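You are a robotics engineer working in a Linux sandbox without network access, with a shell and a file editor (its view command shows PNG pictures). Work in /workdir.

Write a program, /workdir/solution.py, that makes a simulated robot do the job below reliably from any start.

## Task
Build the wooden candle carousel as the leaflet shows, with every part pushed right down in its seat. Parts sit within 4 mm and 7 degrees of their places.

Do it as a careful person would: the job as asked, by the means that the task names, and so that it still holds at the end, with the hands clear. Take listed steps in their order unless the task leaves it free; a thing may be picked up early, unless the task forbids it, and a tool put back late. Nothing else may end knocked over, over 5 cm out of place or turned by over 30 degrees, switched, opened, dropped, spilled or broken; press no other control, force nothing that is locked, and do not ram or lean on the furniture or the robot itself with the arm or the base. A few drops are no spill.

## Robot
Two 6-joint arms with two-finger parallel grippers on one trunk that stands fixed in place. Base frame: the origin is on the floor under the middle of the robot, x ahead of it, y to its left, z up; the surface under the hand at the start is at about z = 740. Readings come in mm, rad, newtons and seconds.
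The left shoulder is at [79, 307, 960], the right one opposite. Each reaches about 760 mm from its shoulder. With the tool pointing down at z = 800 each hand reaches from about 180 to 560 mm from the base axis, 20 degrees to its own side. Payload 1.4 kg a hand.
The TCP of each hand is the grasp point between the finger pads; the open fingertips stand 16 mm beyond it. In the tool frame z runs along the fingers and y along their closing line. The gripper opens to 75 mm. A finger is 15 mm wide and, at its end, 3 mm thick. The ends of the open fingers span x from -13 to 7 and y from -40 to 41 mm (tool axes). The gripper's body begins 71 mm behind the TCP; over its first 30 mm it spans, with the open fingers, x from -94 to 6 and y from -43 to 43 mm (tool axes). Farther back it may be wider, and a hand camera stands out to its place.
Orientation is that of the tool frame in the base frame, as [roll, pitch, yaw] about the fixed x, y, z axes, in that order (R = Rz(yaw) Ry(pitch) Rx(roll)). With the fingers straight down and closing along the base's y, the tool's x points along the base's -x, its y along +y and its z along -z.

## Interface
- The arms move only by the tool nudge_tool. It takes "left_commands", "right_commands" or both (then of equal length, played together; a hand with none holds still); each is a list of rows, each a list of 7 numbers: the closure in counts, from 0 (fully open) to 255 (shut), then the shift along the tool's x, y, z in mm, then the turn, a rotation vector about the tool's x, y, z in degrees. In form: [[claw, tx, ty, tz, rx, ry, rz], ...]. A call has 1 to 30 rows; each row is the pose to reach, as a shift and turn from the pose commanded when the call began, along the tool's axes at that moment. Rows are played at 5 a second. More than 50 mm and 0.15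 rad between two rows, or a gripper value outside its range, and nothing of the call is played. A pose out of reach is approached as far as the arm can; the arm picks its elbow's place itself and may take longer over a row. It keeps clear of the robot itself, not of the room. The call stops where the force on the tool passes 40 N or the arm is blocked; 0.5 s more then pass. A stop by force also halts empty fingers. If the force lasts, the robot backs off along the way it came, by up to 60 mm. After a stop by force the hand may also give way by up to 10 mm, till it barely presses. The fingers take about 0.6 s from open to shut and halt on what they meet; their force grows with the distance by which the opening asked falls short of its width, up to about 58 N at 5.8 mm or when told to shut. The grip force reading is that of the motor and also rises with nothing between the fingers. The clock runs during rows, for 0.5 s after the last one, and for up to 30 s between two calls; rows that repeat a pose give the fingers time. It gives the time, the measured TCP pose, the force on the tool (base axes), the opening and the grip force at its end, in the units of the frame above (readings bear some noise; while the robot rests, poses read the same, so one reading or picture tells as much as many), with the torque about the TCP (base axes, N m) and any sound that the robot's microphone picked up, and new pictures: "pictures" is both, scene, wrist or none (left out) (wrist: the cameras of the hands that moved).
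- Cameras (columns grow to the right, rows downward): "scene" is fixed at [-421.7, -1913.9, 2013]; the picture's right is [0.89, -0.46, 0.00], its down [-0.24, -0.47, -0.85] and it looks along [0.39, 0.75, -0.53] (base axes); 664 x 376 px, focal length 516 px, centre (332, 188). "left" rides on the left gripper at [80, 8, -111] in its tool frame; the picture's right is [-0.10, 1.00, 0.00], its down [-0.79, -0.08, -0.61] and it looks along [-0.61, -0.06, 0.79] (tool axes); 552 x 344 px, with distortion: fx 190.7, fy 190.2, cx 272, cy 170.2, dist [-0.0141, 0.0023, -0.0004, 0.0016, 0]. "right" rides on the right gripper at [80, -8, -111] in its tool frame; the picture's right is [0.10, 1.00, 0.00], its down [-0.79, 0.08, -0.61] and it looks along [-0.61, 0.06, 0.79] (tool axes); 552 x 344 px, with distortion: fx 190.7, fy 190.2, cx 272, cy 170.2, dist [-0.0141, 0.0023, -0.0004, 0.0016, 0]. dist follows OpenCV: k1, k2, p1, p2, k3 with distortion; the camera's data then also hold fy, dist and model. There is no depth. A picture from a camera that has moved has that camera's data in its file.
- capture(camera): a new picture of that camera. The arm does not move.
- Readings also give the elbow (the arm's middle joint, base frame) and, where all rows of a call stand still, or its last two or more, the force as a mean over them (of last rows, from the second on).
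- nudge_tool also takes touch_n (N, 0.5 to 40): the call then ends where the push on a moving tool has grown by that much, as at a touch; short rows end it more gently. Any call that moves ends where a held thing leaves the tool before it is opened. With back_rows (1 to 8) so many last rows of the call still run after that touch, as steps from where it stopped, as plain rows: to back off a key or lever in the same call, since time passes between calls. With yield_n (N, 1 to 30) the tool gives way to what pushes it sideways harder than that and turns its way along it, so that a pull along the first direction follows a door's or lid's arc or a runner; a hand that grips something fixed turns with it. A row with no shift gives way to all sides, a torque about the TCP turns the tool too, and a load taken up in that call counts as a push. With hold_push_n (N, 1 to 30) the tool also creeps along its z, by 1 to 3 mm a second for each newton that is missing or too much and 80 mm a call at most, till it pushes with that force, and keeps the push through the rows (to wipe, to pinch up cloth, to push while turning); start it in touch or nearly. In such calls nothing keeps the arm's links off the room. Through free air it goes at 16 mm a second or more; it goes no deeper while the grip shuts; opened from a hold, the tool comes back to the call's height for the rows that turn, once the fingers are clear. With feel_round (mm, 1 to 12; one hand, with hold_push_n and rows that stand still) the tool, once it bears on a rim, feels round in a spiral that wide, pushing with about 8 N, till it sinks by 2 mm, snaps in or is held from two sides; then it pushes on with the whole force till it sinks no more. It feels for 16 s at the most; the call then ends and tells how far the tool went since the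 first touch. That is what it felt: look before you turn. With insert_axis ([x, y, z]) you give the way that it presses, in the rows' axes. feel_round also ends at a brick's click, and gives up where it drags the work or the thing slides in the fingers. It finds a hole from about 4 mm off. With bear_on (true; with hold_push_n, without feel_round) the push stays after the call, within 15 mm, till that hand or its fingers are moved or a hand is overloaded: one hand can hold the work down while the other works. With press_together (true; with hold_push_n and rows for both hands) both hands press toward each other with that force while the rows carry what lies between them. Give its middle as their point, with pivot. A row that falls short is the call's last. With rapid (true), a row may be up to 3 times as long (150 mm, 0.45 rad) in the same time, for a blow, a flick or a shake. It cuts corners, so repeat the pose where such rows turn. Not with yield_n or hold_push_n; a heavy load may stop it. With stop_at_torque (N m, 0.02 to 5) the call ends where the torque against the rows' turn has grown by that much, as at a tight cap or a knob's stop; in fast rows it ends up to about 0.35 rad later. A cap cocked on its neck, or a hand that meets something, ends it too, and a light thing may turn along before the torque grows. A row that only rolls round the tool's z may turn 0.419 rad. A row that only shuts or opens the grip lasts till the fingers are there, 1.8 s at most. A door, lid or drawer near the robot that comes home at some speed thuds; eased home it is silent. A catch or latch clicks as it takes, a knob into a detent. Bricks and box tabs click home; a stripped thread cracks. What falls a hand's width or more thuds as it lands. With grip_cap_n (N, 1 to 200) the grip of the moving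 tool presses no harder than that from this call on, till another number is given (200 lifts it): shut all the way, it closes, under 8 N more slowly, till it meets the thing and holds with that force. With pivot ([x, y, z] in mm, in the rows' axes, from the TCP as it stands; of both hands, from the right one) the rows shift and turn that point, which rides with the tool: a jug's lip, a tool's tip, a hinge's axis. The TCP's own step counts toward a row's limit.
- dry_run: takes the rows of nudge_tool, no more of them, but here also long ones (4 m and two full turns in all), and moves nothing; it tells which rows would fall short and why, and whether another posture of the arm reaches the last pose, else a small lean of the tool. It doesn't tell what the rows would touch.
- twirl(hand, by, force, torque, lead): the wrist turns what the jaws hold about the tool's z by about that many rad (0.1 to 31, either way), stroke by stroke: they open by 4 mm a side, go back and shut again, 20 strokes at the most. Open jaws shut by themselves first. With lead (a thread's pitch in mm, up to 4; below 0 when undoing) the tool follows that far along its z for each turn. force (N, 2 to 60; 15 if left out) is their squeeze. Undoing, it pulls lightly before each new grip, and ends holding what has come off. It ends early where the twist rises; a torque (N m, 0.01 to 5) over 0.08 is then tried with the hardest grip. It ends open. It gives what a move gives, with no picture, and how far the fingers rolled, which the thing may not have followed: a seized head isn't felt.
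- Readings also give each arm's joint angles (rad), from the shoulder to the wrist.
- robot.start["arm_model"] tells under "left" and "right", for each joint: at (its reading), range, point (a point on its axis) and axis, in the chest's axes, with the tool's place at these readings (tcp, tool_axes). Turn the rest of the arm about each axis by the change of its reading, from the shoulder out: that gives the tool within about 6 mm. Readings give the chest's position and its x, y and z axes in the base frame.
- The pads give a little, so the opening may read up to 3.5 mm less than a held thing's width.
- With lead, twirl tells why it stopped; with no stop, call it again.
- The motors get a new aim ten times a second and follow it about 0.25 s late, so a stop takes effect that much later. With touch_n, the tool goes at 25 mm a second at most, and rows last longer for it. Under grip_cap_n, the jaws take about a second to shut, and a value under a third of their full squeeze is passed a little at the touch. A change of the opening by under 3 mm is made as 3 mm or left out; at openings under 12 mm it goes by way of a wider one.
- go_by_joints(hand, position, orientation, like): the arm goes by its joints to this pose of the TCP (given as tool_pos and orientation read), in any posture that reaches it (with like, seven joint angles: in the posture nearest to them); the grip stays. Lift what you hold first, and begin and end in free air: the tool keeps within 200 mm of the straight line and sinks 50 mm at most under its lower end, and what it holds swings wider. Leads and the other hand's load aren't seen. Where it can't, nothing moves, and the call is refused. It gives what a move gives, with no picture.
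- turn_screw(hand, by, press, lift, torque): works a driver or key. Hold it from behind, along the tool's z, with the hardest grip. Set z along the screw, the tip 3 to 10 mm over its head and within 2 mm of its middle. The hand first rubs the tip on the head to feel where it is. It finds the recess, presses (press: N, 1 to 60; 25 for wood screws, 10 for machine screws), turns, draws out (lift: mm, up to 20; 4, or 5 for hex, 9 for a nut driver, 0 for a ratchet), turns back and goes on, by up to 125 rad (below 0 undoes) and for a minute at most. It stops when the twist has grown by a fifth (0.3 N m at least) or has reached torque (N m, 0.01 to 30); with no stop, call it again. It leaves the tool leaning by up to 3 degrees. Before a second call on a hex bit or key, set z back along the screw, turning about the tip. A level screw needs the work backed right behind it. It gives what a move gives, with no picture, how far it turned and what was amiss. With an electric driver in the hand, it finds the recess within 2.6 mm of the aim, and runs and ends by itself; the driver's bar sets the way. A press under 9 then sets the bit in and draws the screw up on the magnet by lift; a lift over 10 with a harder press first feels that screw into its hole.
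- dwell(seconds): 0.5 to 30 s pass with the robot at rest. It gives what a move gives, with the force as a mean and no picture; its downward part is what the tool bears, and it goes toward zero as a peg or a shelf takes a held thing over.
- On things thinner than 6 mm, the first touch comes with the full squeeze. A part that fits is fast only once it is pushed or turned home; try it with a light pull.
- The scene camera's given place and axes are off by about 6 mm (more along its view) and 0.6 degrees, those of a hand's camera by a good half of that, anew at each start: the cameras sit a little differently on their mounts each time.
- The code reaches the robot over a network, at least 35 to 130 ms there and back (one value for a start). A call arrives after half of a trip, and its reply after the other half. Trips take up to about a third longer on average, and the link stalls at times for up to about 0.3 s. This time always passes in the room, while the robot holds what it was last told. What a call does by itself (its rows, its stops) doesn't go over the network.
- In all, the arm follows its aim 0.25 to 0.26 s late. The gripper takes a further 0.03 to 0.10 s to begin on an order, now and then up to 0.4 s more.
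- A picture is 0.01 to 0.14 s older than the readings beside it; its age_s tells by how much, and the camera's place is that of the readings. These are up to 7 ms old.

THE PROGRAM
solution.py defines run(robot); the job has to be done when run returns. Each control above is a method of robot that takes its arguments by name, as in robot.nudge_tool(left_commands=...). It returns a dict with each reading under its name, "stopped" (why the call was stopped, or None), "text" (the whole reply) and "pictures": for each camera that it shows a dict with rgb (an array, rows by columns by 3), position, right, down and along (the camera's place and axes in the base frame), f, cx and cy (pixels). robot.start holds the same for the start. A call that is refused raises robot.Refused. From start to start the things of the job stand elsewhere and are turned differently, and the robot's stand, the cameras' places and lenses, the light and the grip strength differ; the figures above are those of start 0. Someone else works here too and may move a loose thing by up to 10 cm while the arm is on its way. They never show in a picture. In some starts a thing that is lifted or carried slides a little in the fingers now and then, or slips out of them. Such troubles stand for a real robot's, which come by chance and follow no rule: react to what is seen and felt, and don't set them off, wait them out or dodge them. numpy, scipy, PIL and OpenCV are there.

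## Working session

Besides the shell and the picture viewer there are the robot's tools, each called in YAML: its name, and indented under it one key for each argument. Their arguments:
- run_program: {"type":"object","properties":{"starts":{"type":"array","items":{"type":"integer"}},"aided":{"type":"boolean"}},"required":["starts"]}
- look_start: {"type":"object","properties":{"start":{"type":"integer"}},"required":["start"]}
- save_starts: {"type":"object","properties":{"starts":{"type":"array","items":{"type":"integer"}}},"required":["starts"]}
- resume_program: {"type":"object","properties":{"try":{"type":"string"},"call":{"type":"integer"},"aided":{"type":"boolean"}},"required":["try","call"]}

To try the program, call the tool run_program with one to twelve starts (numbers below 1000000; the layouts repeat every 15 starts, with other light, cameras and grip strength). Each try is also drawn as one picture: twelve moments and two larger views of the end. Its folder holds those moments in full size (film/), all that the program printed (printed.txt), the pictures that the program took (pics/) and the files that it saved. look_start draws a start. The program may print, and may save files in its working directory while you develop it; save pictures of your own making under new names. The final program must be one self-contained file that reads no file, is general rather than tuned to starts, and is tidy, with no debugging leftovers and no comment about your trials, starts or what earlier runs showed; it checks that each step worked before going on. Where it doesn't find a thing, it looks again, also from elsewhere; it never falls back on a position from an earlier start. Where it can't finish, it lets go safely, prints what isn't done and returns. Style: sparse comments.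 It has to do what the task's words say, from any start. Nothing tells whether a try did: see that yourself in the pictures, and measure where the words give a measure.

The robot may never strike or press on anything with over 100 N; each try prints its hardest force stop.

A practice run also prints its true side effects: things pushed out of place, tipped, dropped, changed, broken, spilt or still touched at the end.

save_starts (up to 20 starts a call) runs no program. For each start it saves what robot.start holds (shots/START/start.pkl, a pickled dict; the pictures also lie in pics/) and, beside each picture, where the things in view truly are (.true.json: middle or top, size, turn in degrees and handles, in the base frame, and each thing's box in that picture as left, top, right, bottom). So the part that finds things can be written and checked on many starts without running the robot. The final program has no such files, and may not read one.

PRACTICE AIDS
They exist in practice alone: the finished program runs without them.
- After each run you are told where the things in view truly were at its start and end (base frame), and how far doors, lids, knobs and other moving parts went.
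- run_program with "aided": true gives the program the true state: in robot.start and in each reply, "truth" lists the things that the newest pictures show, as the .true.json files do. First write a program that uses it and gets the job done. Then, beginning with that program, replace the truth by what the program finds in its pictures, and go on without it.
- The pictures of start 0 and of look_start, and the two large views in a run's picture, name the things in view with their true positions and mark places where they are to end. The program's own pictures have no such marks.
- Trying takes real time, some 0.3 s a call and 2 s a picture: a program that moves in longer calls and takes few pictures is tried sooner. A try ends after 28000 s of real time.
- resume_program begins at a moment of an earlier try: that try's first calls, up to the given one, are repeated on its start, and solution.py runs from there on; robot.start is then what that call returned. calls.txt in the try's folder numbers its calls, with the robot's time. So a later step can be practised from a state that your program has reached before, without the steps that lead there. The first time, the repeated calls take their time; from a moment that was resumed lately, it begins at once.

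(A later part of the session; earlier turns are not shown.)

```bash
cd /workdir; cat src/62_find.py src/66_look.py
```

```text
# ---------------------------------------------------------------- finding things

CELL = 2.0
LEVELS = np.array([1, 7, 13, 19, 25, 31, 38, 46, 56])
BARE = 4
WORKPLACE = (180, -860), (860, 860)
SEATED = np.array([1.2, 1.2, 0.8, 0.015, 0.015, 0.03])
EASE = {TREE: 1.3}  # dark on dark shows fewer edges


def stances(part, usual):
    """How a part may lie: as it usually does, or as it may after a fall."""
    if part is VANE and usual:
        ways = (ON_BLADE, 0), (ON_BLADE, 8), (ON_SIDE, 0), (ON_SIDE, 10), (UP, 0), (UP, 10), (ON_BLADE * [0, 1, 1], 0)
        return [resting(part, up, above) for up, above in ways]
    if part is VANE:
        ups = [(0.15, 0.99, 0), (0, 0.72, -0.69), (0, 0.27, -0.96), (0.2, -0.3, 0.9), (-0.1, -0.85, 0.5), ON_BLADE, ON_SIDE]
        return [resting(part, up, above) for up in ups for above in (4, 20)]
    lying = [LYING[part]] if part in LYING else []
    if usual:
        return [resting(part, up) for up in [UP] * (part is not SPINDLE) + lying]
    others = {CROSSBAR: [UP, EY], HUB: [UP, (1, 0, -1.6)], TURNTABLE: [UP, (1, 0, -2)]}.get(part, lying)
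    return [resting(part, up, above) for up in others for above in (0, 20)]


@functools.cache
def leeway(part):
    return np.array([4, 4, 4, 0.22, 0.13, 0.07] if part is VANE else [3.5, 3.5, 0.5, 0.004, 0.004, 3.5 / part.radius])


def warps(view, low, size, levels):
    """For each level, the pixels that show the cells of a map, and how well."""
    axes = [a + (4 * np.arange(n // 4) + 1.5) * CELL for a, n in zip(low, size)]
    for level in levels:
        P = np.stack(np.meshgrid(*axes, TABLE + level, indexing="ij"), -1)[:, :, 0]
        yield (cv2.resize(a.astype(np.float32), size[::-1]) for a in (view.project(P), view.sight(P)))


class Relief:
    """The views laid over each other as seen from above, level by level: their colours and edges."""

    def __init__(self, views, low, high):
        self.views, self.low = views, np.array(low, float)
        self.size = tuple(int(n) * 4 for n in np.ceil((high - self.low) / (4 * CELL)))
        self.maps = np.zeros((len(LEVELS), *self.size, 7), np.float16)
        for k, level in enumerate(LEVELS):
            total, weights = np.zeros((*self.size, 7), np.float32), np.full(self.size, 1e-4, np.float32)
            for view in views:
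                (uv, sight), = warps(view, self.low, self.size, [level])
                x, y, w, h = cv2.boundingRect((sight > 0.15).astype(np.uint8))
                if w and h:
                    part = np.s_[y:y + h, x:x + w]
                    weight = cv2.erode(sight[part], np.ones((7, 7))) ** 3
                    rgb, colours = (cv2.remap(image, uv[part], None, cv2.INTER_LINEAR) for image in (view.rgb, view.colours))
                    total[part] += np.dstack([colours / np.float32(255), edges(rgb, 0.06)]) * weight[..., None]
                    weights[part] += weight
            total /= weights[..., None]
            self.maps[k] = np.dstack([cv2.GaussianBlur(total[..., :5], (0, 0), 0.7), cv2.GaussianBlur(total[..., 5:], (0, 0), 0.9)])

    def cells(self, P):
        return np.round((P[..., :2] - self.low) / CELL).astype(int)

    def erase(self, part, T):
        """Takes a known thing out of the maps."""
        for corners in part.hulls:
            P = apply(T, corners)
            rim, inner = cv2.convexHull(self.cells(P)[:, ::-1].astype(np.int32)), np.zeros(self.size, np.uint8)
            cv2.fillConvexPoly(inner, rim, 1)
            edge = cv2.polylines(inner * 0, [rim], True, 1, 3) > 0
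            for level, maps in zip(TABLE + LEVELS, self.maps):
                if level < P[:, 2].max() + 10:
                    maps[edge, 5:] *= 0.25
                if level < P[:, 2].max() - 2 + 12 * (part is VANE):
                    maps[inner > 0] = 0

    def candidates(self, part, rest, centre, reach):
        """The best yaw and score of each likely place of a part that rests like this."""
        eye = apply(inv(rest), UP * 1e4)
        rows = part.outline(eye)
        rows = rows[~part.hides(eye, rows[:, :3]) & (rows[:, 10] < 2) & (apply(rest, rows[:, :3])[:, 2] < TABLE + 62)]
        rows = rows[RANDOM.permutation(len(rows))[:96]]
        P, along, out = apply(rest, rows[:, :3]), rows[:, 3:6] @ rest[:3, :3].T, rows[:, 6:9] @ rest[:3, :3].T
        normal = unit(np.cross(along, UP))
        normal *= np.sign((normal * out).sum(1))[:, None]
        level, colour = abs(P[:, 2:] - TABLE - LEVELS).argmin(1), rows[:, 9].astype(int)
        own = self.maps[int(np.median(level)), :, :, np.bincount(colour).argmax()] > 0.35
        spots = np.argwhere(cv2.dilate(own.astype(np.uint8), np.ones((9, 9)))[::2, ::2]) * 2
        spots = spots[norm(spots * CELL + self.low - centre[:2]) < reach]
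        upright = abs(rest[2, 2]) > 0.99
        turns = 1 if not upright else part.turns or 1e3
        yaws = np.linspace(0, 2 * np.pi / turns, int(2 * np.pi / turns * norm(P[:, :2]).max() / 4.5) + 1, endpoint=False)
        flat, strides = self.maps.ravel(), np.array([self.size[1], 1]) * 7
        first, scores = (spots @ strides).astype(np.int32)[:, None], np.zeros((len(yaws), len(spots)))
        for score, R in zip(scores, rotation(np.outer(yaws, UP))):
            n = normal @ R.T
            terms = [(0, 5, n[:, 1] ** 2 - n[:, 0] ** 2), (0, 6, 2 * n[:, 0] * n[:, 1]), (-3, colour, 0.35 + 0 * level),
                     (4, colour, -0.12 + 0 * level)]
            where = np.stack([np.round((P @ R.T + n * d)[:, :2] / CELL).astype(int) @ strides + level * self.maps[0].size + channel
                              for d, channel, _ in terms], 1).astype(np.int32)
            weight = np.stack([w for *_, w in terms], 1).astype(np.float32)
            k = np.arange(len(spots))
            for count in (16, len(P)):
                found = flat.take(first[k] + where[:count].ravel(), mode="clip") @ weight[:count].ravel() / min(count, len(P))
                score[k], k = found * (count == len(P)), k[np.argsort(-found)[:len(k) // 12 + 60]]
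        order = np.argsort(-scores, axis=None)[:1200]
        yaw, spot = np.unravel_index(order, scores.shape)
        return pose(np.c_[spots[spot] * CELL + self.low, 0 * spot]) @ turn(UP, yaws[yaw]) @ rest, scores.ravel()[order]

    def guesses(self, part, rests, centre, reach, count):
        places, scores = (np.concatenate(c) for c in zip(*(self.candidates(part, rest, centre, reach) for rest in rests)))
        axis = places[:, :3, 0] if part.turns else places[:, :3, 2]
        middles, chosen = apply(places, part.middle), []
        for k in np.argsort(-scores):
            if len(chosen) < count and not any(norm(middles[k] - middles[j]) < 5 + part.radius / 6 and axis[k] @ axis[j] > 0.96
                                               and places[k, :3, 2] @ places[j, :3, 2] > 0.9 for j in chosen):
                chosen.append(k)
        return places[chosen]


def best_views(views, part, T, count):
    sight = np.array([view.sight(apply(T, part.corners[::len(part.corners) // 12 + 1])).mean() for view in views])
    return [views[k] for k in np.argsort(-sight)[:count] if sight[k] > 0.25 * sight.max()]


def twist_spread(part, T, sizes):
    """The covariance of the twist of a part that may shift and turn so much about its middle, along its level axes."""
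    axes = turn(UP, np.arctan2(T[1, 0], T[0, 0]))[:3, :3]
    A = carried(-T[:3, :3] @ part.middle) @ np.kron(np.eye(2), axes) * sizes
    return A @ A.T


def examine(part, T, views, others, sizes, wide=True):
    """The place near T that suits the views best, and how well it does."""
    views, spread = best_views(views, part, T, 5), twist_spread(part, T, sizes)
    if not views:
        return T, 0.0
    others = [(shape, at) for shape, at in others if norm(at[:3, 3] - T[:3, 3]) < shape.radius + 200]
    guess = search([(part, T)], views[:4], others, spread, (2.5, 1.5, 1.5, 0.8, 0.8), others) if wide else T
    cameras = np.diag(np.tile(np.r_[[0.3] * 3, [1.2e-3] * 3, 1e-3, 0.1, 0.1] ** 2, len(views)))
    (place,), _, _, seen = align([part], [T], [guess], views, others, block_diag(spread, cameras))
    return place, agreement(seen)[0] * EASE.get(part, 1)


def overlap(a, A, b, B):
    """The share of one part's surface that lies inside the other."""
    if norm(apply(A, a.middle) - apply(B, b.middle)) > a.radius + b.radius:
        return 0.0
    if STORED.get(a, [None])[0] is b and A[2, 2] > 0.99:
        return 0.0
    return (b.gap(apply(inv(B) @ A, coarse(a, 4))) < (3 if a is b else -1.5)).mean()


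def is_supported(part, T, others):
    P = apply(T, coarse(part, 2.5))
    low = P[:, 2].min() - TABLE
    return -3 < low and (low < 3 or any(shape.gap(apply(inv(at), P)).min() < 3 for shape, at in others))


def find(relief, part, count, known, centre, reach):
    """Up to so many parts that aren't yet known: their places, and how well they suit the pictures."""
    found, tried = [], []
    store, seats = STORED.get(part, (None, ()))
    for stage, least in (("stored", 0.5 if part is VANE else 0.38), ("usual", 0.52), ("usual", 0.47), ("fallen", 0.47),
                         ("wider", 0.36)):
        if len(found) == count:
            break
        others = known + [(part, T) for T, _ in found]
        if stage == "stored":
            tried += [examine(part, at @ seat, relief.views, others, SEATED, False) for shape, at in known if shape is store
                      for seat in seats if norm(apply(at @ seat, part.middle)[:2] - centre[:2]) < reach]
        elif stage == "wider":
            likely = [T for T, _ in sorted(tried, key=lambda t: -t[1]) if all(overlap(part, T, *body) < 0.3 for body in others)]
            tried += [examine(part, T, relief.views, others, leeway(part) * [4, 1.5, 1, 1, 1, 1.5]) for T in likely[:4] * 2]
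        elif stances(part, stage == "usual"):
            wanted = (count - len(found) + 2) * (5 if part is VANE else 2)
            guesses = relief.guesses(part, stances(part, stage == "usual"), centre, reach, wanted)
            tried += [examine(part, T, relief.views, others, leeway(part)) for T in guesses]
        rated = [(T, score - 0.12 * ramp(norm((T[:3, 3] - centre)[:2]), 300, 500)) for T, score in tried]
        for T, score in sorted(rated, key=lambda t: -t[1]):
            if (len(found) < count and score > least and all(overlap(part, T, *body) < 0.12 for body in others)
                    and is_supported(part, T, others)):
                found.append((T, score))
                others.append((part, T))
                relief.erase(part, T)
    return found


def find_kit(views, known, wanted):
    """Looks all over the table for the parts that are wanted besides the known ones."""
    relief, found = Relief(views, *WORKPLACE), []
    for body in known:
        relief.erase(*body)
    for part, count in wanted.items():
        bodies = known + [(p, T) for p, T, _ in found]
        beside = BASE if part in (RACK, BOARD) else BOARD if part in (VANE, CROSSBAR) else RACK
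        centre = next((T[:3, 3] for p, T in bodies if p is beside), np.array([480, 0, TABLE]))
        for reach in (460, 2000):
            more = find(relief, part, count, bodies, centre, reach) if count else []
            found += [(part, T, score) for T, score in more]
            bodies, count = bodies + [(part, T) for T, _ in more], count - len(more)
    return found


def find_clutter(views, known):
    """Points on all else that stands on the table. The wider a thing, the taller it is taken to be."""
    low, size = np.array([200.0, -900.0]), (360, 900)
    total = np.full((*size, 3), [0, 0.01, 0.01], np.float32)
    for view in views:
        (uv, sight), = warps(view, low, size, [4])
        open_to_view = cv2.erode(view.clear_of_hand * (1 - view.covered(known)), np.ones((5, 5)))
        seen = cv2.remap(np.dstack([view.colours[..., WHITE:], 255 * open_to_view]), uv, None, cv2.INTER_LINEAR) / 255
        total += seen * (seen[..., 2] * cv2.erode(sight, np.ones((7, 7))))[..., None]
    white, bare = np.moveaxis(total[..., :2] / total[..., 2:], -1, 0)
    taken = (bare < 0.3).astype(np.uint8)
    for part, T in known:
        for corners in part.hulls:
            rim = cv2.convexHull(((apply(T, corners)[:, :2] - low) / CELL)[:, ::-1].round().astype(np.int32))
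            cv2.polylines(cv2.fillConvexPoly(taken, rim, 0), [rim], True, 0, 8)
    taken = cv2.morphologyEx(cv2.morphologyEx(taken, cv2.MORPH_OPEN, np.ones((2, 2))), cv2.MORPH_CLOSE, np.ones((5, 5)))
    patches, count = ndimage.label(taken)
    sheets = np.zeros(size, np.uint8)
    for k in np.nonzero(ndimage.sum_labels(white, patches, np.arange(count) + 1) * CELL ** 2 > 8000)[0]:
        cv2.fillConvexPoly(sheets, cv2.convexHull(np.argwhere(patches == k + 1)[:, ::-1].astype(np.int32)), 1)
    height = np.maximum(np.minimum(2.5 * ndimage.distance_transform_edt(taken, CELL) + 12 * taken, 150),
                        np.minimum(3.2 * ndimage.distance_transform_edt(sheets, (CELL, 4 * CELL)), 270))
    points = []
    for z in range(6, 270, 8):
        shell = (height > z) & (cv2.erode(height, np.ones((3, 3))) <= z + 8)
        points.append(thinned(table_of(np.argwhere(shell) * CELL + low, TABLE + z), 7 + z / 14))
    return np.concatenate(points)


# ---------------------------------------------------------------- keeping things in sight

IN_HAND = np.array([2.5, 0.5, 2.5, 0.05, 0.15, 0.05])
SWAY = {HUB: (3, 3, 1, 0.02, 0.02, 0.25), TURNTABLE: (0.7, 0.7, 0.7, 0.012, 0.012, 0.25), CROSSBAR: (3, 3, 0.5, 0.01, 0.01, 0.02),
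        SPINDLE: (0, 0, 0, 0.012, 0.012, 0), PILLAR: (0, 0, 0, 0.015, 0.015, 0), VANE: (0.5, 0.5, 0.5, 0.02, 0.02, 0.04)}
CLEARLY_SEEN = {VANE: 0.48, CROSSBAR: 0.48, HUB: 0.45}


def sway(thing):
    """How far a thing may shift and turn unnoticed in its holder, and about which of its points."""
    part = thing.part
    if isinstance(thing.holder, Arm):
        return IN_HAND, inv(thing.local)[:3, 3]
    if thing.holder is None:
        return (np.array([4, 4, 2.5, 0.15, 0.15, 0.07]) if part is VANE else leeway(part) * [1, 1, 1, 1, 1, part.turns or thing.lies]), part.middle
    return np.array(SWAY.get(part, (0.5, 0.5, 0.5, 0.02, 0.02, 0))), None


class Watcher(Mover):
    """Keeps the world in step with the pictures."""

    def rate(self, views, things):
        """The share of the things' edges that the views bear out, how many they show, and the fit."""
        _, seen, fit = self.world.fit(things, views)
        return agreement(seen.reshape(1, -1, 2))[0] * EASE.get(things[0].part, 1), seen[..., 0].sum(), fit

    def track(self, views, thing, spread, about, starts):
        """Searches about these places in its holder for one that suits the thing and its riders better."""
        world, arm = self.world, views[-1].chain
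        group = [thing] + [t for t in world.things if t.holder is thing][:6]
        best = self.rate(views, group)[0] + 0.04, thing.local, world.P.copy()
        world.loosen(thing, spread, about)
        for start in starts:
            thing.local = start
            J = np.kron(np.eye(2), arm.place[:3, :3]) @ world.relative(thing, arm)[1]
            T = search([t.body for t in group], views, world.bodies(group), J @ world.P @ J.T)
            thing.local = start @ inv(thing.place) @ T
            best = max(best, (self.rate(views, group)[0], thing.local, world.P), key=lambda b: b[0])
        _, thing.local, world.P = best

    def see(self, views, things):
        """Takes in the views. Gives, for each thing in sight, the share of its edges that they bear out."""
        scores = {}
        for thing in sorted(things, key=lambda t: (len(t.holders), -t.part.radius)):
            spread, about = sway(thing)
            restless = thing.seat is not None and thing.part in (HUB, TURNTABLE, SPINDLE, CROSSBAR)
            self.world.loosen(thing, spread * (0.3 if restless else 0.1), about)
            score, shown, fit = self.rate(views, [thing])
            if shown < 25 or any(scores.get(h, 1) < h.least for h in thing.holders):
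                continue
            held = isinstance(thing.holder, Arm)
            for wider, limit in ((1, 1 if held or restless else 0.5), (3, 0.4 * (held or restless) + 0.3 * (thing.holder is None))):
                if score < limit:
                    self.track(views, thing, spread * wider, about, [thing.local])
                    score, shown, fit = self.rate(views, [thing])
            if score > 0.25:
                self.world.update(*fit)
            if score > 0.25 or shown > 40:
                scores[thing] = score
        #D self.seen(views, scores)
        return scores

    def check(self, arm, point, focus=None, guides=None):
        """Looks at the guides or at all things about the point, and finds again what isn't there."""
        if self.has_lost(arm):
            raise Trouble("the thing has left the hand")
        if guides is None:
            guides = [t for t in self.world.things if norm((t.middle - point)[:2]) < t.part.radius + 90]
        things = [t for t in self.world.things if t in guides or t is focus or t.holder is arm]
        views, posture = [arm.view()], [a.q for a in self.arms]
        scores = self.see(views, things)
        strict = CLEARLY_SEEN.get(focus and focus.part, 0.3) * bool(focus and focus.holder is None) / 0.22
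        lost = [t for t in scores if scores[t] < t.least * max(strict * (t is focus), 1)]
        gone = False
        for thing in lost:
            if thing.holder is not arm and thing in self.world.things:
                gone |= self.look_for(thing, list(views), [t for t in lost if t.holder is None])
                thing.least *= 0.6
        if gone or any(norm(a.q - q) > 0.01 for a, q in zip(self.arms, posture)):
            raise Trouble("a thing had to be looked for")
        return scores

    def view_of(self, point, k, floor):
        """A picture of the point from one of several sides."""
        arms = sorted(self.arms, key=lambda arm: norm(arm.points[0] - point))
        for arm in arms[::-1] if k % 3 == 0 else arms:
            T = self.viewpoint(arm, point, 0.6 * (-1) ** k, floor)
            if T is not None:
                with contextlib.suppress(Trouble):
                    self.travel(arm, T)
                    return arm.view()
        return self.arms[k % 2].view()

    def study(self, thing):
        """Looks at a loose thing from two sides."""
        thing.studied = True
        views = [self.view_of(thing.middle, k, TABLE + 110) for k in (1, 2)]
        self.track(views, thing, 1.5 * sway(thing)[0], sway(thing)[1], [thing.local] * 2)
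        if self.see(views, [thing]).get(thing, 1) < 0.4:
            self.look_for(thing, views)

    def look_for(self, thing, views, unsure=(), reach=130, fallen=False):
        """Finds a thing that isn't where it was thought to be, or else forgets it. Tells whether it had moved."""
        world, part, centre = self.world, thing.part, thing.middle
        group = [t for t in world.things if t.rides_on(thing)]
        floor = max(apply(t.place, t.part.corners)[:, 2].max() for t in group) + 50
        shown = []
        #D note("look for", part.name, centre)
        for k, enough in enumerate((0.58, 0.52, 0.45, 0.38)):
            if k:
                views.append(self.view_of(centre, k, max(floor, TABLE + 110)))
                scores = {} if fallen else self.see(views[-1:], thing.holders + [thing])
                for holder in thing.holders:
                    if scores.get(holder, 1) < holder.least:
                        return self.look_for(holder, views, unsure)
                shown += [scores[t] for t in scores if t is thing]
                if scores.get(thing, 0) > enough - 0.15 * bool(thing.holder):
                    return False
            if views and (thing.holder is None or k > 1):
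                known = world.bodies(group + list(unsure))
                relief = Relief(views, centre[:2] - reach - part.radius, centre[:2] + reach + part.radius)
                for body in known:
                    relief.erase(*body)
                for T, score in find(relief, part, 1, known, centre, reach):
                    #D note("  found", k, round(score, 2), apply(T, part.middle))
                    if score > enough:
                        if len(group) > 1 and T[:3, 0] @ thing.place[:3, 0] < 0:
                            T = T @ turn(UP, np.pi)
                        self.lay(thing, T)
                        self.see(views[-1:], group)
                        return True
        if thing.seat is not None and max(shown, default=1) > 0.17:
            return False
        #D note("  forgotten")
        world.things = [t for t in world.things if t not in group]
        return True

    def lay(self, thing, T):
        """Takes in that the thing lies loose here."""
        world, (store, seats) = self.world, STORED.get(thing.part, (None, ()))
        thing.seat = None
        world.put(thing, T, sway(Thing(thing.part, T, None, 0))[0] * [1, 1, 0.6, 0.5, 0.5, 1])
        for holder in world.all(store):
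            if T[2, 2] > 0.99 and any(norm((holder.place @ seat - T)[:3, 3]) < 4 for seat in seats):
                world.put(thing, inv(holder.place) @ T, SEATED * [1, 1, 1, 1, 1, thing.part.turns], holder)
        if len(world.clutter):
            near = cKDTree(apply(T, coarse(thing.part, 4))[:, :2]).query(world.clutter[:, :2], distance_upper_bound=15)[0] < 15
            world.clutter = world.clutter[~near | (world.clutter[:, 2] > TABLE + 45)]

    def take_stock(self, views):
        """Adds the parts of the kit that aren't yet known, and all else on the table as clutter."""
        world = self.world
        for part, T, _ in find_kit(views, world.bodies(), {p: count - len(world.all(p)) for p, count in KIT.items()}):
            self.lay(world.add(part, T), T)
        world.clutter = find_clutter(views, world.bodies())
        across = [t.middle[1] for t in world.things] + list(world.span)
        world.span = max(min(across), -620), min(max(across), 620)

    def search_table(self):
        """Looks over the whole table once more, from other places."""
        views = []
        for arm in self.arms:
            poses = moved(survey_poses(arm), RANDOM.normal(size=(len(SURVEY), 6)) * [20, 20, 5, 0.05, 0.05, 0.15])
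            Q, slack = arm.solve(poses)
            for T in poses[(slack > 0.05) & (Room(self.world, arm, spacing=5).gaps(Q, arm.opening, self.held(arm)) > 15)]:
                with contextlib.suppress(Trouble):
                    self.travel(arm, T)
                    views.append(arm.view())
        for thing in self.world.things[::-1]:
            if thing.holder is None and examine(*thing.body, views, self.world.bodies([thing]), leeway(thing.part))[1] < 0.25:
                self.world.things = [t for t in self.world.things if not t.rides_on(thing)]
        self.take_stock(views)
```

```bash
cd /workdir; cat src/70_handle.py src/75_seat.py
```

```text
# ---------------------------------------------------------------- handling

GRIP = {TREE: 20, CANDLE: 25, VANE: 50}
SHUT_TIPS = np.array([(x, y, 16) for x in (-4, 5.5) for y in (-2, 2)])


def squared(thing, opening):
    """The thing's place in the hand once the pads have turned it to lie flat between them."""
    R, part, centre = thing.local[:3, :3], thing.part, inv(thing.local)[:3, 3]
    if part is VANE and centre[0] > 35 or part is HUB:
        return thing.local
    if part.turns in (1, 2) and part is not BASE:
        face = R[:, 2] if (10.4 < opening < 13.5 if part is VANE else opening < 18) else R[:, 1]
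        before, after = face, EY * np.sign(face[1])
    else:
        before, after = R[:, 2], unit(R[:, 2] * [1, 0, 1])
    return turn(unit(np.cross(before, after)), np.arccos(np.clip(before @ after, -1, 1))) @ thing.local


class Handler(Watcher):
    """Takes things, sets them down and turns them."""

    def approach(self, arm, T, point, focus=None, opening=None):
        """Goes near T, and looks whether all is still as it was."""
        opening = arm.opening if opening is None else opening
        self.travel(arm, self.vantage(arm, T, opening))
        if abs(opening - arm.opening) > 1:
            arm.grip(opening)
        self.check(arm, point, focus)

    def grasp(self, plan, thing, force, rise=0):
        """Closes the fingers on the thing."""
        arm, planned, opening = plan.arm, thing.place, opening_for(plan.width)
        #D note("grasp", thing.part.name, show(plan, thing))
        for near in (False, True):
            if near:
                self.travel(arm, thing.place @ plan.grasp @ BACK)
                self.check(arm, thing.middle, thing)
            else:
                self.approach(arm, planned @ plan.grasp @ BACK, thing.middle, thing, opening)
            T = thing.place @ plan.grasp
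            if (norm(offset(thing.place, planned) * [1, 1, 1, 50, 50, 50]) > 15
                    or crowding(Room(self.world, arm, [thing]), T[None], np.array([opening - 1]), rise, 2)[0] == np.inf):
                raise Trouble("the grasp doesn't suit")
        for depth, step in ((-7, 12), (0, 3)):
            arm.move(arm.line(T @ pose([0, 0, depth]), step))
            arm.home_in(ORIGIN, apply(T, [0, 0, depth]), 0, 0.7)
        #D note("  at grasp", offset(inv(thing.place) @ arm.place, plan.grasp) * [1, 1, 1, 57, 57, 57])
        arm.grip(0, force, 6)
        #D note("  width", arm.opening, "of", round(plan.width, 1))
        if arm.opening < 0.5 * plan.width - 1.5 or arm.opening > plan.width + 7:
            self.let_go(arm, opening)
            self.world.loosen(thing, *sway(thing))
            raise Trouble("the fingers missed")

    def let_go(self, arm, opening):
        arm.relax()
        arm.grip(opening, None, 2)
        arm.move(arm.line(arm.place @ BACK, 10))

    def take(self, plan, thing, rise=RISE):
        """Takes the thing, lifts it and sees how it lies in the hand."""
        arm, world = plan.arm, self.world
        self.grasp(plan, thing, GRIP.get(thing.part, 42), rise)
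        world.hand_over(thing, arm)
        thing.seat, thing.width = None, arm.opening
        as_it_lay = shifted(thing.local, -EY * apply(thing.local, plan.grasp[:3, 3])[1])
        thing.local = as_it_lay
        thing.local = squared(thing, arm.opening)
        askew = norm(offset(thing.local, as_it_lay)[3:])
        world.loosen(thing, [1, 0.3, 1, 0.04, 0.04, 0.04] + askew * np.array([3, 0, 3, 0.1, 0.3, 0.1]), plan.grasp[:3, 3])
        if rise:
            arm.move(arm.line(shifted(arm.place, UP * rise), 10))
        views = [arm.view()]
        if askew > 0.1:
            self.track(views, thing, *sway(thing), [thing.local, as_it_lay])
        score = self.see(views, [thing]).get(thing, 1)
        #D note("  in hand", offset(inv(thing.local), plan.grasp) * [1, 1, 1, 57, 57, 57], arm.opening)
        if score < 0.25 or arm.opening < thing.width - 5:
            raise Trouble("the thing isn't in the hand as it should be")

    def goal_costs(self, arm, thing, goals, step=None, least=0.035):
        """What it costs to bring the thing, as it lies in the hand, to each of the goals."""
        cost = stretch(arm, goals @ inv(thing.local), least)
        k = np.nonzero(np.isfinite(cost))[0]
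        cost[k] += arrival(Room(self.world, arm), step, goals[k], inv(thing.local), np.full(len(k), thing.width), 3)
        return cost

    def set_down(self, arm, thing, wish=None):
        """Sets the thing on a free spot of the table, if it can on the one that the plan wishes."""
        let_go, lying, cost = free_spots(Room(self.world, arm), thing, 2500)
        cost += norm((let_go - (wish.goal if wish else thing.place))[:, :2, 3]) / 80
        if wish:
            let_go, lying, cost = np.r_[[wish.goal], let_go], np.r_[[wish.lying], lying], np.r_[-4, cost]
        cost += self.goal_costs(arm, thing, let_go)
        if not np.isfinite(cost).any():
            raise Trouble("no place to set it down")
        let_go, lying = let_go[cost.argmin()], lying[cost.argmin()]
        #D note("set down", thing.part.name, let_go[:3, 3], round(cost.min(), 1))
        self.approach(arm, shifted(let_go, UP * 25) @ inv(thing.local), let_go[:3, 3])
        self.travel(arm, shifted(let_go, UP * 25) @ inv(thing.local))
        T = let_go @ inv(thing.local)
        T = shifted(T, UP * max(0, 1 - Room.fingertips(T[None], opening_for(thing.width))[0]))
        arm.move(arm.line(shifted(T, UP * 5), 8))
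        arm.lower(ORIGIN, T[2, 3] - 0.5, 3)
        self.lay(thing, shifted(lying, (thing.place - let_go)[:3, 3] * [1, 1, 0]))
        self.let_go(arm, opening_for(thing.width))
        self.check(arm, thing.middle, thing)

    def spin(self, wheel, handle, angle):
        """Turns the turntable or the hub, by as much of the angle as one swing allows."""
        grasps, riders = Grasps(handle.part), [t for t in self.world.things if t.rides_on(wheel)]
        for swing in np.clip(angle, -1.3, 1.3) * np.array([1, 0.6, 0.3]):
            best, stages = Plan(), handle.place @ turn(UP, swing * np.array([0.33, 0.67, 1]))
            for room, bare in zip(self.rooms([handle]), self.rooms([handle] + riders)):
                k, cost = grasps.at(room, handle.place, False, 0)
                cost += np.where((abs(grasps.poses[k, 2, 1]) < 0.01) & (grasps.width[k] < 20), 0, np.inf)
                cost += stretch(room.arm, stages[:, None] @ grasps.poses[k], 0.05).max(0)
                some = cheapest(cost, 100)
                k, cost = k[some], cost[some]
                cost += np.max([crowding(bare, T @ grasps.poses[k], opening_for(grasps.width[k]), 0) for T in stages], 0)
                if len(k) and cost.min() < best.cost:
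                    best = Plan(room.arm, grasps, k[cost.argmin()], stages[-1], 0, cost.min())
            if best.arm:
                break
        else:
            raise Trouble("no way to turn it")
        arm, before = best.arm, wheel.local
        self.grasp(best, handle, 15)
        turns = turn(UP, np.linspace(0, swing, int(abs(swing) / 0.08) + 2)[1:])
        axis = pose(apply(handle.place, [0, 0, best.grasp[2, 3]]))
        arm.move(list(arm.solve(axis @ turns @ inv(axis) @ arm.place, 2)[0]))
        wheel.local = before @ turns[-1]
        self.let_go(arm, opening_for(best.width))
        self.world.loosen(wheel, [0, 0, 0, 0, 0, 0.1])
        views = [arm.view()]
        self.track(views, wheel, *sway(wheel), before @ turn(UP, swing * np.array([1, 0.6, 1.4, 0.2])))
        self.see(views, [handle] + riders)
        #D note("  spun", round(swing / DEG), offset(wheel.local, before) * [1, 1, 1, 57, 57, 57])

    def strain(self, P):
        """How hard it is for each arm to work at these places."""
        return np.array([(np.maximum(norm(P[..., :2] - arm.points[0, :2]) - 430, 0) / 85) ** 2 for arm in self.arms])

    def draw_near(self, base):
        """Slides the bare base by its bearing to where both arms can work on it well."""
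        rooms, start, n = self.rooms([base]), base.place[:3, 3], 4000
        ends = np.c_[RANDOM.uniform(325, 520, n), RANDOM.uniform(-250, 250, n), np.full(n, start[2])]
        bends = start + (ends - start) * RANDOM.uniform(0, 1, (n, 1)) + RANDOM.normal(0, 40, (n, 3)) * [1, 1, 0]
        tracks = np.concatenate([np.linspace(0 * ends + start, bends, 12), np.linspace(bends, ends, 12)])
        gaps = cKDTree(floor_plan(rooms[0])).query(tracks)[0] - BASE.radius
        cost = self.strain(ends).sum(0) + penalty(gaps[-1], 12, 50) + norm(np.diff(tracks, axis=0)).sum(0) / 300
        cost += penalty(gaps.min(0) - min(gaps[0, 0], 12), -2, 0) + np.where(tracks[..., 0].min(0) < 300, np.inf, 0)
        k = cheapest(np.where(cost < self.strain(start).sum() - 0.3, cost, np.inf), 20, 0)
        plan = carry_plan(rooms, base, shifted(base.place, ends[k] - start), cost[k] * 3) if len(k) else Plan()
        #D note("base", show(plan, base), cost[k[:1]], self.strain(start))
        if not plan.arm:
            return
        arm, k = plan.arm, k[plan.index]
        self.grasp(plan, base, 45)
        self.world.hand_over(base, arm)
        base.width, grip = arm.opening, shifted(arm.place, -start)
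        try:
            for corner in (start + UP * 8, bends[k] + UP * 8, ends[k] + UP * 8, ends[k]):
                arm.move(arm.line(shifted(grip, corner), 10))
        finally:
            self.lay(base, pose([*base.place[:2, 3], start[2]]) @ turn(UP, np.arctan2(*base.place[1::-1, 0])))
            self.let_go(arm, opening_for(plan.width))
        self.check(arm, base.middle, base)

    def drag_plan(self, thing):
        """The best way to draw a low thing to a handier place with a fingertip: cost, arm, tool pose, tip and shift."""
        part, place, n = thing.part, thing.place, 3000
        P = apply(place, coarse(part, 2.5))
        gaps = part.distance(apply(inv(place), P[:, None] + [(3.5, 0, -1.2), (-3.5, 0, -1.2), (0, 3.5, -1.2), (0, -3.5, -1.2), (0, 0, 4)]))
        P = P[(gaps[:, :4].max(1) < 0) & (gaps[:, 4] > 3.3) & (P[:, 2] < TABLE + 22)]
        best = np.inf, None
        if not len(P):
            return best
        P, rooms = P[RANDOM.integers(len(P), size=n)], self.rooms([thing])
        shifts = turn(UP, np.sort(RANDOM.uniform(0, 2 * np.pi, n)))[:, :3, 0] * RANDOM.uniform(30, 140, (n, 1))
        gaps = np.array([least_gap(part, shifted(place, shifts * t), floor_plan(rooms[0])) for t in np.linspace(0, 1, 7)])
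        hardship = [self.strain(thing.middle + shifts * t).min(0) + (FAR - gaps[-t]) / 10 for t in (0, 1)]
        cost = hardship[1] + abs(np.cross(P - thing.middle, unit(shifts))[:, 2]) / 15 + norm(shifts) / 100
        cost[(hardship[1] > hardship[0] - 0.5) | (gaps[1:].min(0) < np.minimum(gaps[0] - 1, 5))] = np.inf
        cost[(thing.middle + shifts)[:, 0] < 260] = np.inf
        for room, full in zip(rooms, self.rooms()):
            k = np.repeat(cheapest(cost, 300), 20)
            heading = np.arctan2(*(thing.middle - room.arm.points[0])[1::-1]) + RANDOM.normal(0, 0.4, len(k))
            T = aimed(heading, RANDOM.uniform(0.2, 1.05, len(k))) @ turn(UP, RANDOM.uniform(-2, 2, len(k)))
            tips = SHUT_TIPS[(T[:, 2, :3] @ SHUT_TIPS.T).argmin(1)]
            T = shifted(T @ pose(-tips), P[k])
            total = cost[k] + stretch(room.arm, T, 0.08) + stretch(room.arm, shifted(T, shifts[k]), 0.08)
            some = cheapest(total, 300)
            k, T, tips, total, shut = k[some], T[some], tips[some], total[some], np.zeros(len(some))
            total += tightness(full, shifted(T, UP * 8), shut, 0)
            total += np.max([crowding(room, shifted(T, shifts[k] * t), shut, 25) for t in (0, 0.33, 0.67, 1)], 0)
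            if len(k) and total.min() < best[0]:
                j = total.argmin()
                best = total[j], room.arm, T[j], tips[j], shifts[k[j]]
        return best

    def drag(self, thing, arm, T, tip, shift):
        planned, above = thing.place, pose(UP * 25)
        #D note("drag", thing.part.name, arm.side, thing.middle, shift, "tilt", np.arccos(-T[2, 2]) / DEG)
        self.approach(arm, above @ T, thing.middle, thing, 0)
        self.travel(arm, above @ T)
        self.check(arm, thing.middle, thing)
        if norm(thing.middle - apply(planned, thing.part.middle)) > 12:
            raise Trouble("the thing has moved")
        T = shifted(T, apply(thing.place @ inv(planned) @ T, tip) - apply(T, tip))
        arm.move(arm.line(shifted(T, UP * 5), 8))
        arm.home_in(tip, apply(T, tip), 4, 0.8)
        poses = shifted(T, np.r_[[UP * 2, ORIGIN], np.linspace(ORIGIN, shift, int(norm(shift) / 8) + 2), [shift]])
        forces = [ORIGIN, ORIGIN, -4 * UP] + [1.6 * unit(shift) - 4 * UP] * (len(poses) - 3)
        arm.follow(arm.solve(poses, 2)[0], (apply(poses, tip), forces))
        self.lay(thing, shifted(thing.place, (apply(arm.place, tip) - apply(T, tip)) * [1, 1, 0]))
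        arm.relax()
        arm.move(arm.line(above @ arm.place, 10))
        self.check(arm, thing.middle, thing)


# ---------------------------------------------------------------- seating

TRIES = np.array([(0, 0), (0, 0), (1, 0), (-1, 0), (0, 1), (0, -1), (2, 0), (-2, 0)])


def towards(A, B, count):
    return list(moved(A, np.linspace(0, 1, count + 1)[1:, None] * offset(B, A)))


class Fitter(Handler):
    """Brings the thing in a hand into its seat."""

    def mounted(self, part):
        return [t for t in self.world.all(part) if t.seat is not None or part is BASE]

    def watch(self, arm, step):
        guides = [t for part in step.guides for t in self.mounted(part)]
        self.check(arm, None, None, guides)

    def press(self, arm, thing, places, forces):
        """Leads the thing through these places, pushing with these forces."""
        places, forces = np.array([*places, places[-1]]), np.array([*forces, forces[-1]])
        Q, slack = arm.solve(places @ inv(thing.local), 2)
        if slack.min() < 0:
            raise Trouble("out of reach")
        arm.follow(Q, (apply(places, TIPS.get(thing.part, ORIGIN)), forces))

    def tried_off(self, arm, k):
        """Where the k-th try aims: the camera is least sure of how far off a thing is."""
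        side = unit(arm.place[:3, 1] * [1, 1, 0])
        return TRIES[k] @ [np.cross(side, UP), side]

    def slip_in(self, arm, thing, step, goal):
        """Leans a peg so that its edge dips into the hole, slides it to the wall and stands it up."""
        angle, lead, push = PEGS[thing.part]

        def leaning(way, shift, by):
            return moved(shifted(goal(), UP * step.depth), np.r_[shift, np.cross(UP, way) * by])

        side = unit((goal() @ inv(thing.local))[:3, 1] * [1, 1, 0])
        T = np.array([leaning(s * side, UP * z - s * side * lead, angle) for s in (1, -1) for z in (5, -2)]) @ inv(thing.local)
        Q, slack = arm.solve(T)
        room = Room(self.world, arm)
        merit = np.min([room.fingers(T, arm.opening) + 4, room.body(T), room.links(Q), 100 * slack], 0).reshape(2, 2).min(1)
        way = side * (1, -1)[merit.argmax()]
        angle *= 0.6 if merit.max() < 3 else 1
        for k in range(len(TRIES)):
            arm.move(arm.line(leaning(way, UP * 5 - way * lead, angle) @ inv(thing.local), 10))
            self.watch(arm, step)
            off = 2.5 * self.tried_off(arm, k)
            touching, dipped, upright, inside = (leaning(way, off + shift, by) for shift, by in (
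                (-way * lead, angle), (0.5 * way - UP, angle), (-3 * UP, 0), (-7 * UP, 0)))
            arm.home_in(thing.local[:3, 3], touching[:3, 3], 4, 0.5)
            arm.lower(thing.local[:3, 3], touching[2, 3] - 0.7, 2)
            #D self.where("   touch", thing, touching)
            self.press(arm, thing, towards(touching, dipped, 4), [0.18 * k * way - UP * push for k in range(1, 5)])
            #D self.where("   slid", thing, touching)
            self.press(arm, thing, towards(dipped, upright, 6) + towards(upright, inside, 2),
                       [0.12 * max(5 - k, 0) * way - UP * push for k in range(8)])
            #D self.where("   inside", thing, touching)
            if thing.place[2, 3] < touching[2, 3] - 4:
                return
            arm.relax()
            arm.move(arm.line(shifted(arm.place, UP * 8), 4))
            self.world.loosen(thing, 0.4 * IN_HAND, sway(thing)[1])
        raise Trouble("the hole wasn't found")

    def peck(self, arm, thing, step, point, mouth, stride, depth=7):
        """Lowers a point of the thing into a mouth; where it doesn't sink, looks again and tries round about."""
        for k in range(len(TRIES)):
            for look in range(2):
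                T = shifted(mouth(), UP * 5) @ pose(-point)
                if not look or norm(offset(T, thing.place) * [0.01, 0.01, 0.005, 1, 1, 1]) > 0.04:
                    arm.move(arm.line(T @ inv(thing.local), 8))
                    self.watch(arm, step)
            target = mouth()[:3, 3] + stride * self.tried_off(arm, k)
            arm.home_in(apply(thing.local, point), target, 4, 0.35)
            #D self.where("   over", thing, pose(target, mouth()[:3, :3]) @ pose(-point), point)
            arm.lower(apply(thing.local, point), target[2] - depth, 4)
            #D self.where("   sunk", thing, pose(target, mouth()[:3, :3]) @ pose(-point), point)
            if -4.2 < apply(thing.place, point)[2] - target[2] < -2.2:
                self.press(arm, thing, [shifted(thing.place, -UP * 2)], [-UP * 3])
                #D self.where("   pushed", thing, pose(target, mouth()[:3, :3]) @ pose(-point), point)
            if apply(thing.place, point)[2] < target[2] - 4.2:
                return
            arm.relax()
            arm.move(arm.line(shifted(arm.place, UP * 7), 4))
        raise Trouble("the hole wasn't found")

    def thread(self, arm, thing, step, goal):
        """Brings the thing's middle hole over the spindle."""
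        spindle, = self.mounted(SPINDLE)
        self.peck(arm, thing, step, ORIGIN, lambda: pose(apply(spindle.place, UP * 189), goal()[:3, :3]), 1.8)

    def span_pillars(self, arm, bar, step):
        """Brings the crossbar, which is on the spindle, over the peg near the hand and then over the far one."""
        end = np.sign(inv(bar.local)[0, 3])
        hole, pillars = 78 * end * EX, self.mounted(PILLAR)
        pillars.sort(key=lambda t: norm(t.middle - apply(bar.place, hole)))

        def on_peg(raised, yaw=0.0):
            near, far = (apply(t.place, UP * 151) for t in pillars)
            along = unit((near - far) * [1, 1, 0]) * end
            return pose(near, np.array([along, np.cross(UP, along), UP]).T) @ turn(UP, yaw) @ turn(EY, end * raised / 156)

        self.peck(arm, bar, step, hole, lambda: on_peg(11), 1.8)
        for yaw in np.array([0, 0, 1, -1, 2, -2]) * 0.012:
            for look in range(2):
                T = shifted(on_peg(12, yaw), -UP * 7) @ pose(-hole)
                if not look or norm(offset(T, bar.place)[3:] * [0, 0.3, 1]) > 0.006:
                    arm.move(arm.line(T @ inv(bar.local), 3))
                    self.watch(arm, step)
            level = shifted(on_peg(0, yaw), -UP * 9) @ pose(-hole)
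            #D self.where("   far over", bar, level, -hole)
            self.press(arm, bar, towards(bar.place, level, 5), [-UP] * 5)
            self.world.loosen(bar, [0.3, 0, 0.3, 0, 0.03, 0], sway(bar)[1])
            self.watch(arm, step)
            #D self.where("   far sunk", bar, level, -hole)
            if apply(bar.place, -hole)[2] < level[2, 3] + 5.5:
                return
        raise Trouble("the far peg wasn't found")

    def push_home(self, arm, thing, step, goal):
        """Brings a thing that has entered its seat right down."""
        if thing.place[2, 3] > goal()[2, 3] + 30:
            arm.move(arm.line(shifted(goal(), UP * 6) @ inv(thing.local), 8))
        for k in range(3):
            down = shifted(goal(), -UP * 1.5)
            count = int(abs(thing.place[2, 3] - down[2, 3]) / 4) + 1
            rock = [moved(down, np.r_[0, 0, 0, 0.025 * k * np.array(d)]) for d in ((1, 0, 0), (0, 1, 0), (-1, 0, 0), (0, -1, 0))] * bool(k)
            self.press(arm, thing, towards(thing.place, down, count) + rock + [down] * 2,
                       [-UP * (1.5 + k)] * count + [-UP * step.push * (1 + 0.4 * k)] * (2 + len(rock)))
            #D self.where("   pressed", thing, goal())
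            arm.relax()
            self.world.loosen(thing, 0.4 * IN_HAND, sway(thing)[1])
            self.watch(arm, step)
            #D self.where("   eased", thing, goal())
            proud = thing.place[2, 3] - goal()[2, 3]
            if proud < 2:
                break
        if proud > step.depth - 2.5:
            arm.move(arm.line(shifted(arm.place, UP * 12), 4))
            raise Trouble("it didn't go in")

    def seat_of(self, thing, step, slack):
        """The free seat that the thing stands in, and is proud of by no more than slack."""
        holder, = self.mounted(step.holder)
        for k in self.free_seats(step):
            L = inv(holder.place @ step.seats[k]) @ thing.place
            twisted = L[0, 0] < 0.97 if thing.part is VANE else abs(L[0, 0]) < 0.99 and thing.part is CROSSBAR
            if norm(L[:2, 3]) < (9 if step.seats[k][2, 3] > 100 else 5) and -4 < L[2, 3] < slack and L[2, 2] > 0.99 and not twisted:
                return k

    def free_seats(self, step):
        return [k for k in range(len(step.seats)) if all(t.seat != k for t in self.mounted(step.part))]

    def seat(self, arm, thing, step):
        """Brings the thing in the hand to the seat that suits its grip best, pushes it home and lets go."""
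        world, (holder,) = self.world, self.mounted(step.holder)
        k = self.seat_of(thing, step, step.depth - 2.5)
        if k is None:
            seats, cost = self.open_seats(step)
            cost = cost + self.goal_costs(arm, thing, holder.place @ seats, step)
            if not np.isfinite(cost).any():
                raise Unfit
            seat = seats[cost.argmin()]
        else:
            turns = step.seats[k] @ step.turns
            seat = turns[np.argmax((holder.place @ turns)[:, :3, 0] @ thing.place[:3, 0])]

        def goal():
            return holder.place @ seat

        #D note("seat", thing.part.name, goal()[:3, 3], "engaged" if k is not None else round(cost.min(), 1))
        if k is None:
            above = pose(UP * step.lift)
            self.approach(arm, above @ goal() @ inv(thing.local), goal()[:3, 3])
            if self.goal_costs(arm, thing, goal()[None], step, 0.02)[0] == np.inf:
                raise Trouble("the seat doesn't suit the grip any more")
            self.travel(arm, above @ goal() @ inv(thing.local))
            self.watch(arm, step)
            if thing.part in PEGS:
                self.slip_in(arm, thing, step, goal)
            elif thing.part is VANE:
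                self.peck(arm, thing, step, TIPS[VANE], goal, 1.3)
            else:
                self.thread(arm, thing, step, goal)
            if thing.part is CROSSBAR:
                self.span_pillars(arm, thing, step)
        self.push_home(arm, thing, step, goal)
        self.release(arm, thing, step, seat)

    def release(self, arm, thing, step, seat):
        """Lets go of a seated thing and sees whether it sits right."""
        world, (holder,) = self.world, self.mounted(step.holder)
        world.hand_over(thing, holder)
        world.loosen(thing, [0.7, 0.7, 1, 0.02, 0.02, 0.03 * bool(thing.part.turns)])
        self.let_go(arm, opening_for(thing.width))
        views = [arm.view()]
        score = self.see(views, [thing] + [t for part in step.guides for t in self.mounted(part)]).get(thing, 1)
        #D self.where("  released", thing, holder.place @ seat)
        k = self.seat_of(thing, step, 2.5)
        if k is None or score < 0.25:
            world.hand_over(thing, None)
            self.check(arm, thing.middle, thing)
            raise Trouble("it doesn't sit right")
        thing.seat = k
        play = 0.4 + 0.6 * np.array(SWAY.get(thing.part, [0] * 6)[:3])
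        world.pin(thing, holder, seat, np.r_[play, 0.02, 0.02, 0.05 if thing.part is VANE else 9])

    def open_seats(self, step):
        """All ways in which a part could sit in a free seat, in its holder's frame, and their costs. Far seats come first."""
        holder, = self.mounted(step.holder)
        free = np.array([step.seats[k] for k in self.free_seats(step)])
        near = -(holder.place @ free)[:, 0, 3] * (step.holder is BASE)
        return (free[:, None] @ step.turns).reshape(-1, 4, 4), np.repeat((near - near.min()) / 12, len(step.turns))


class Unfit(Trouble):
    """The thing can't be seated as it lies in the hand."""
```

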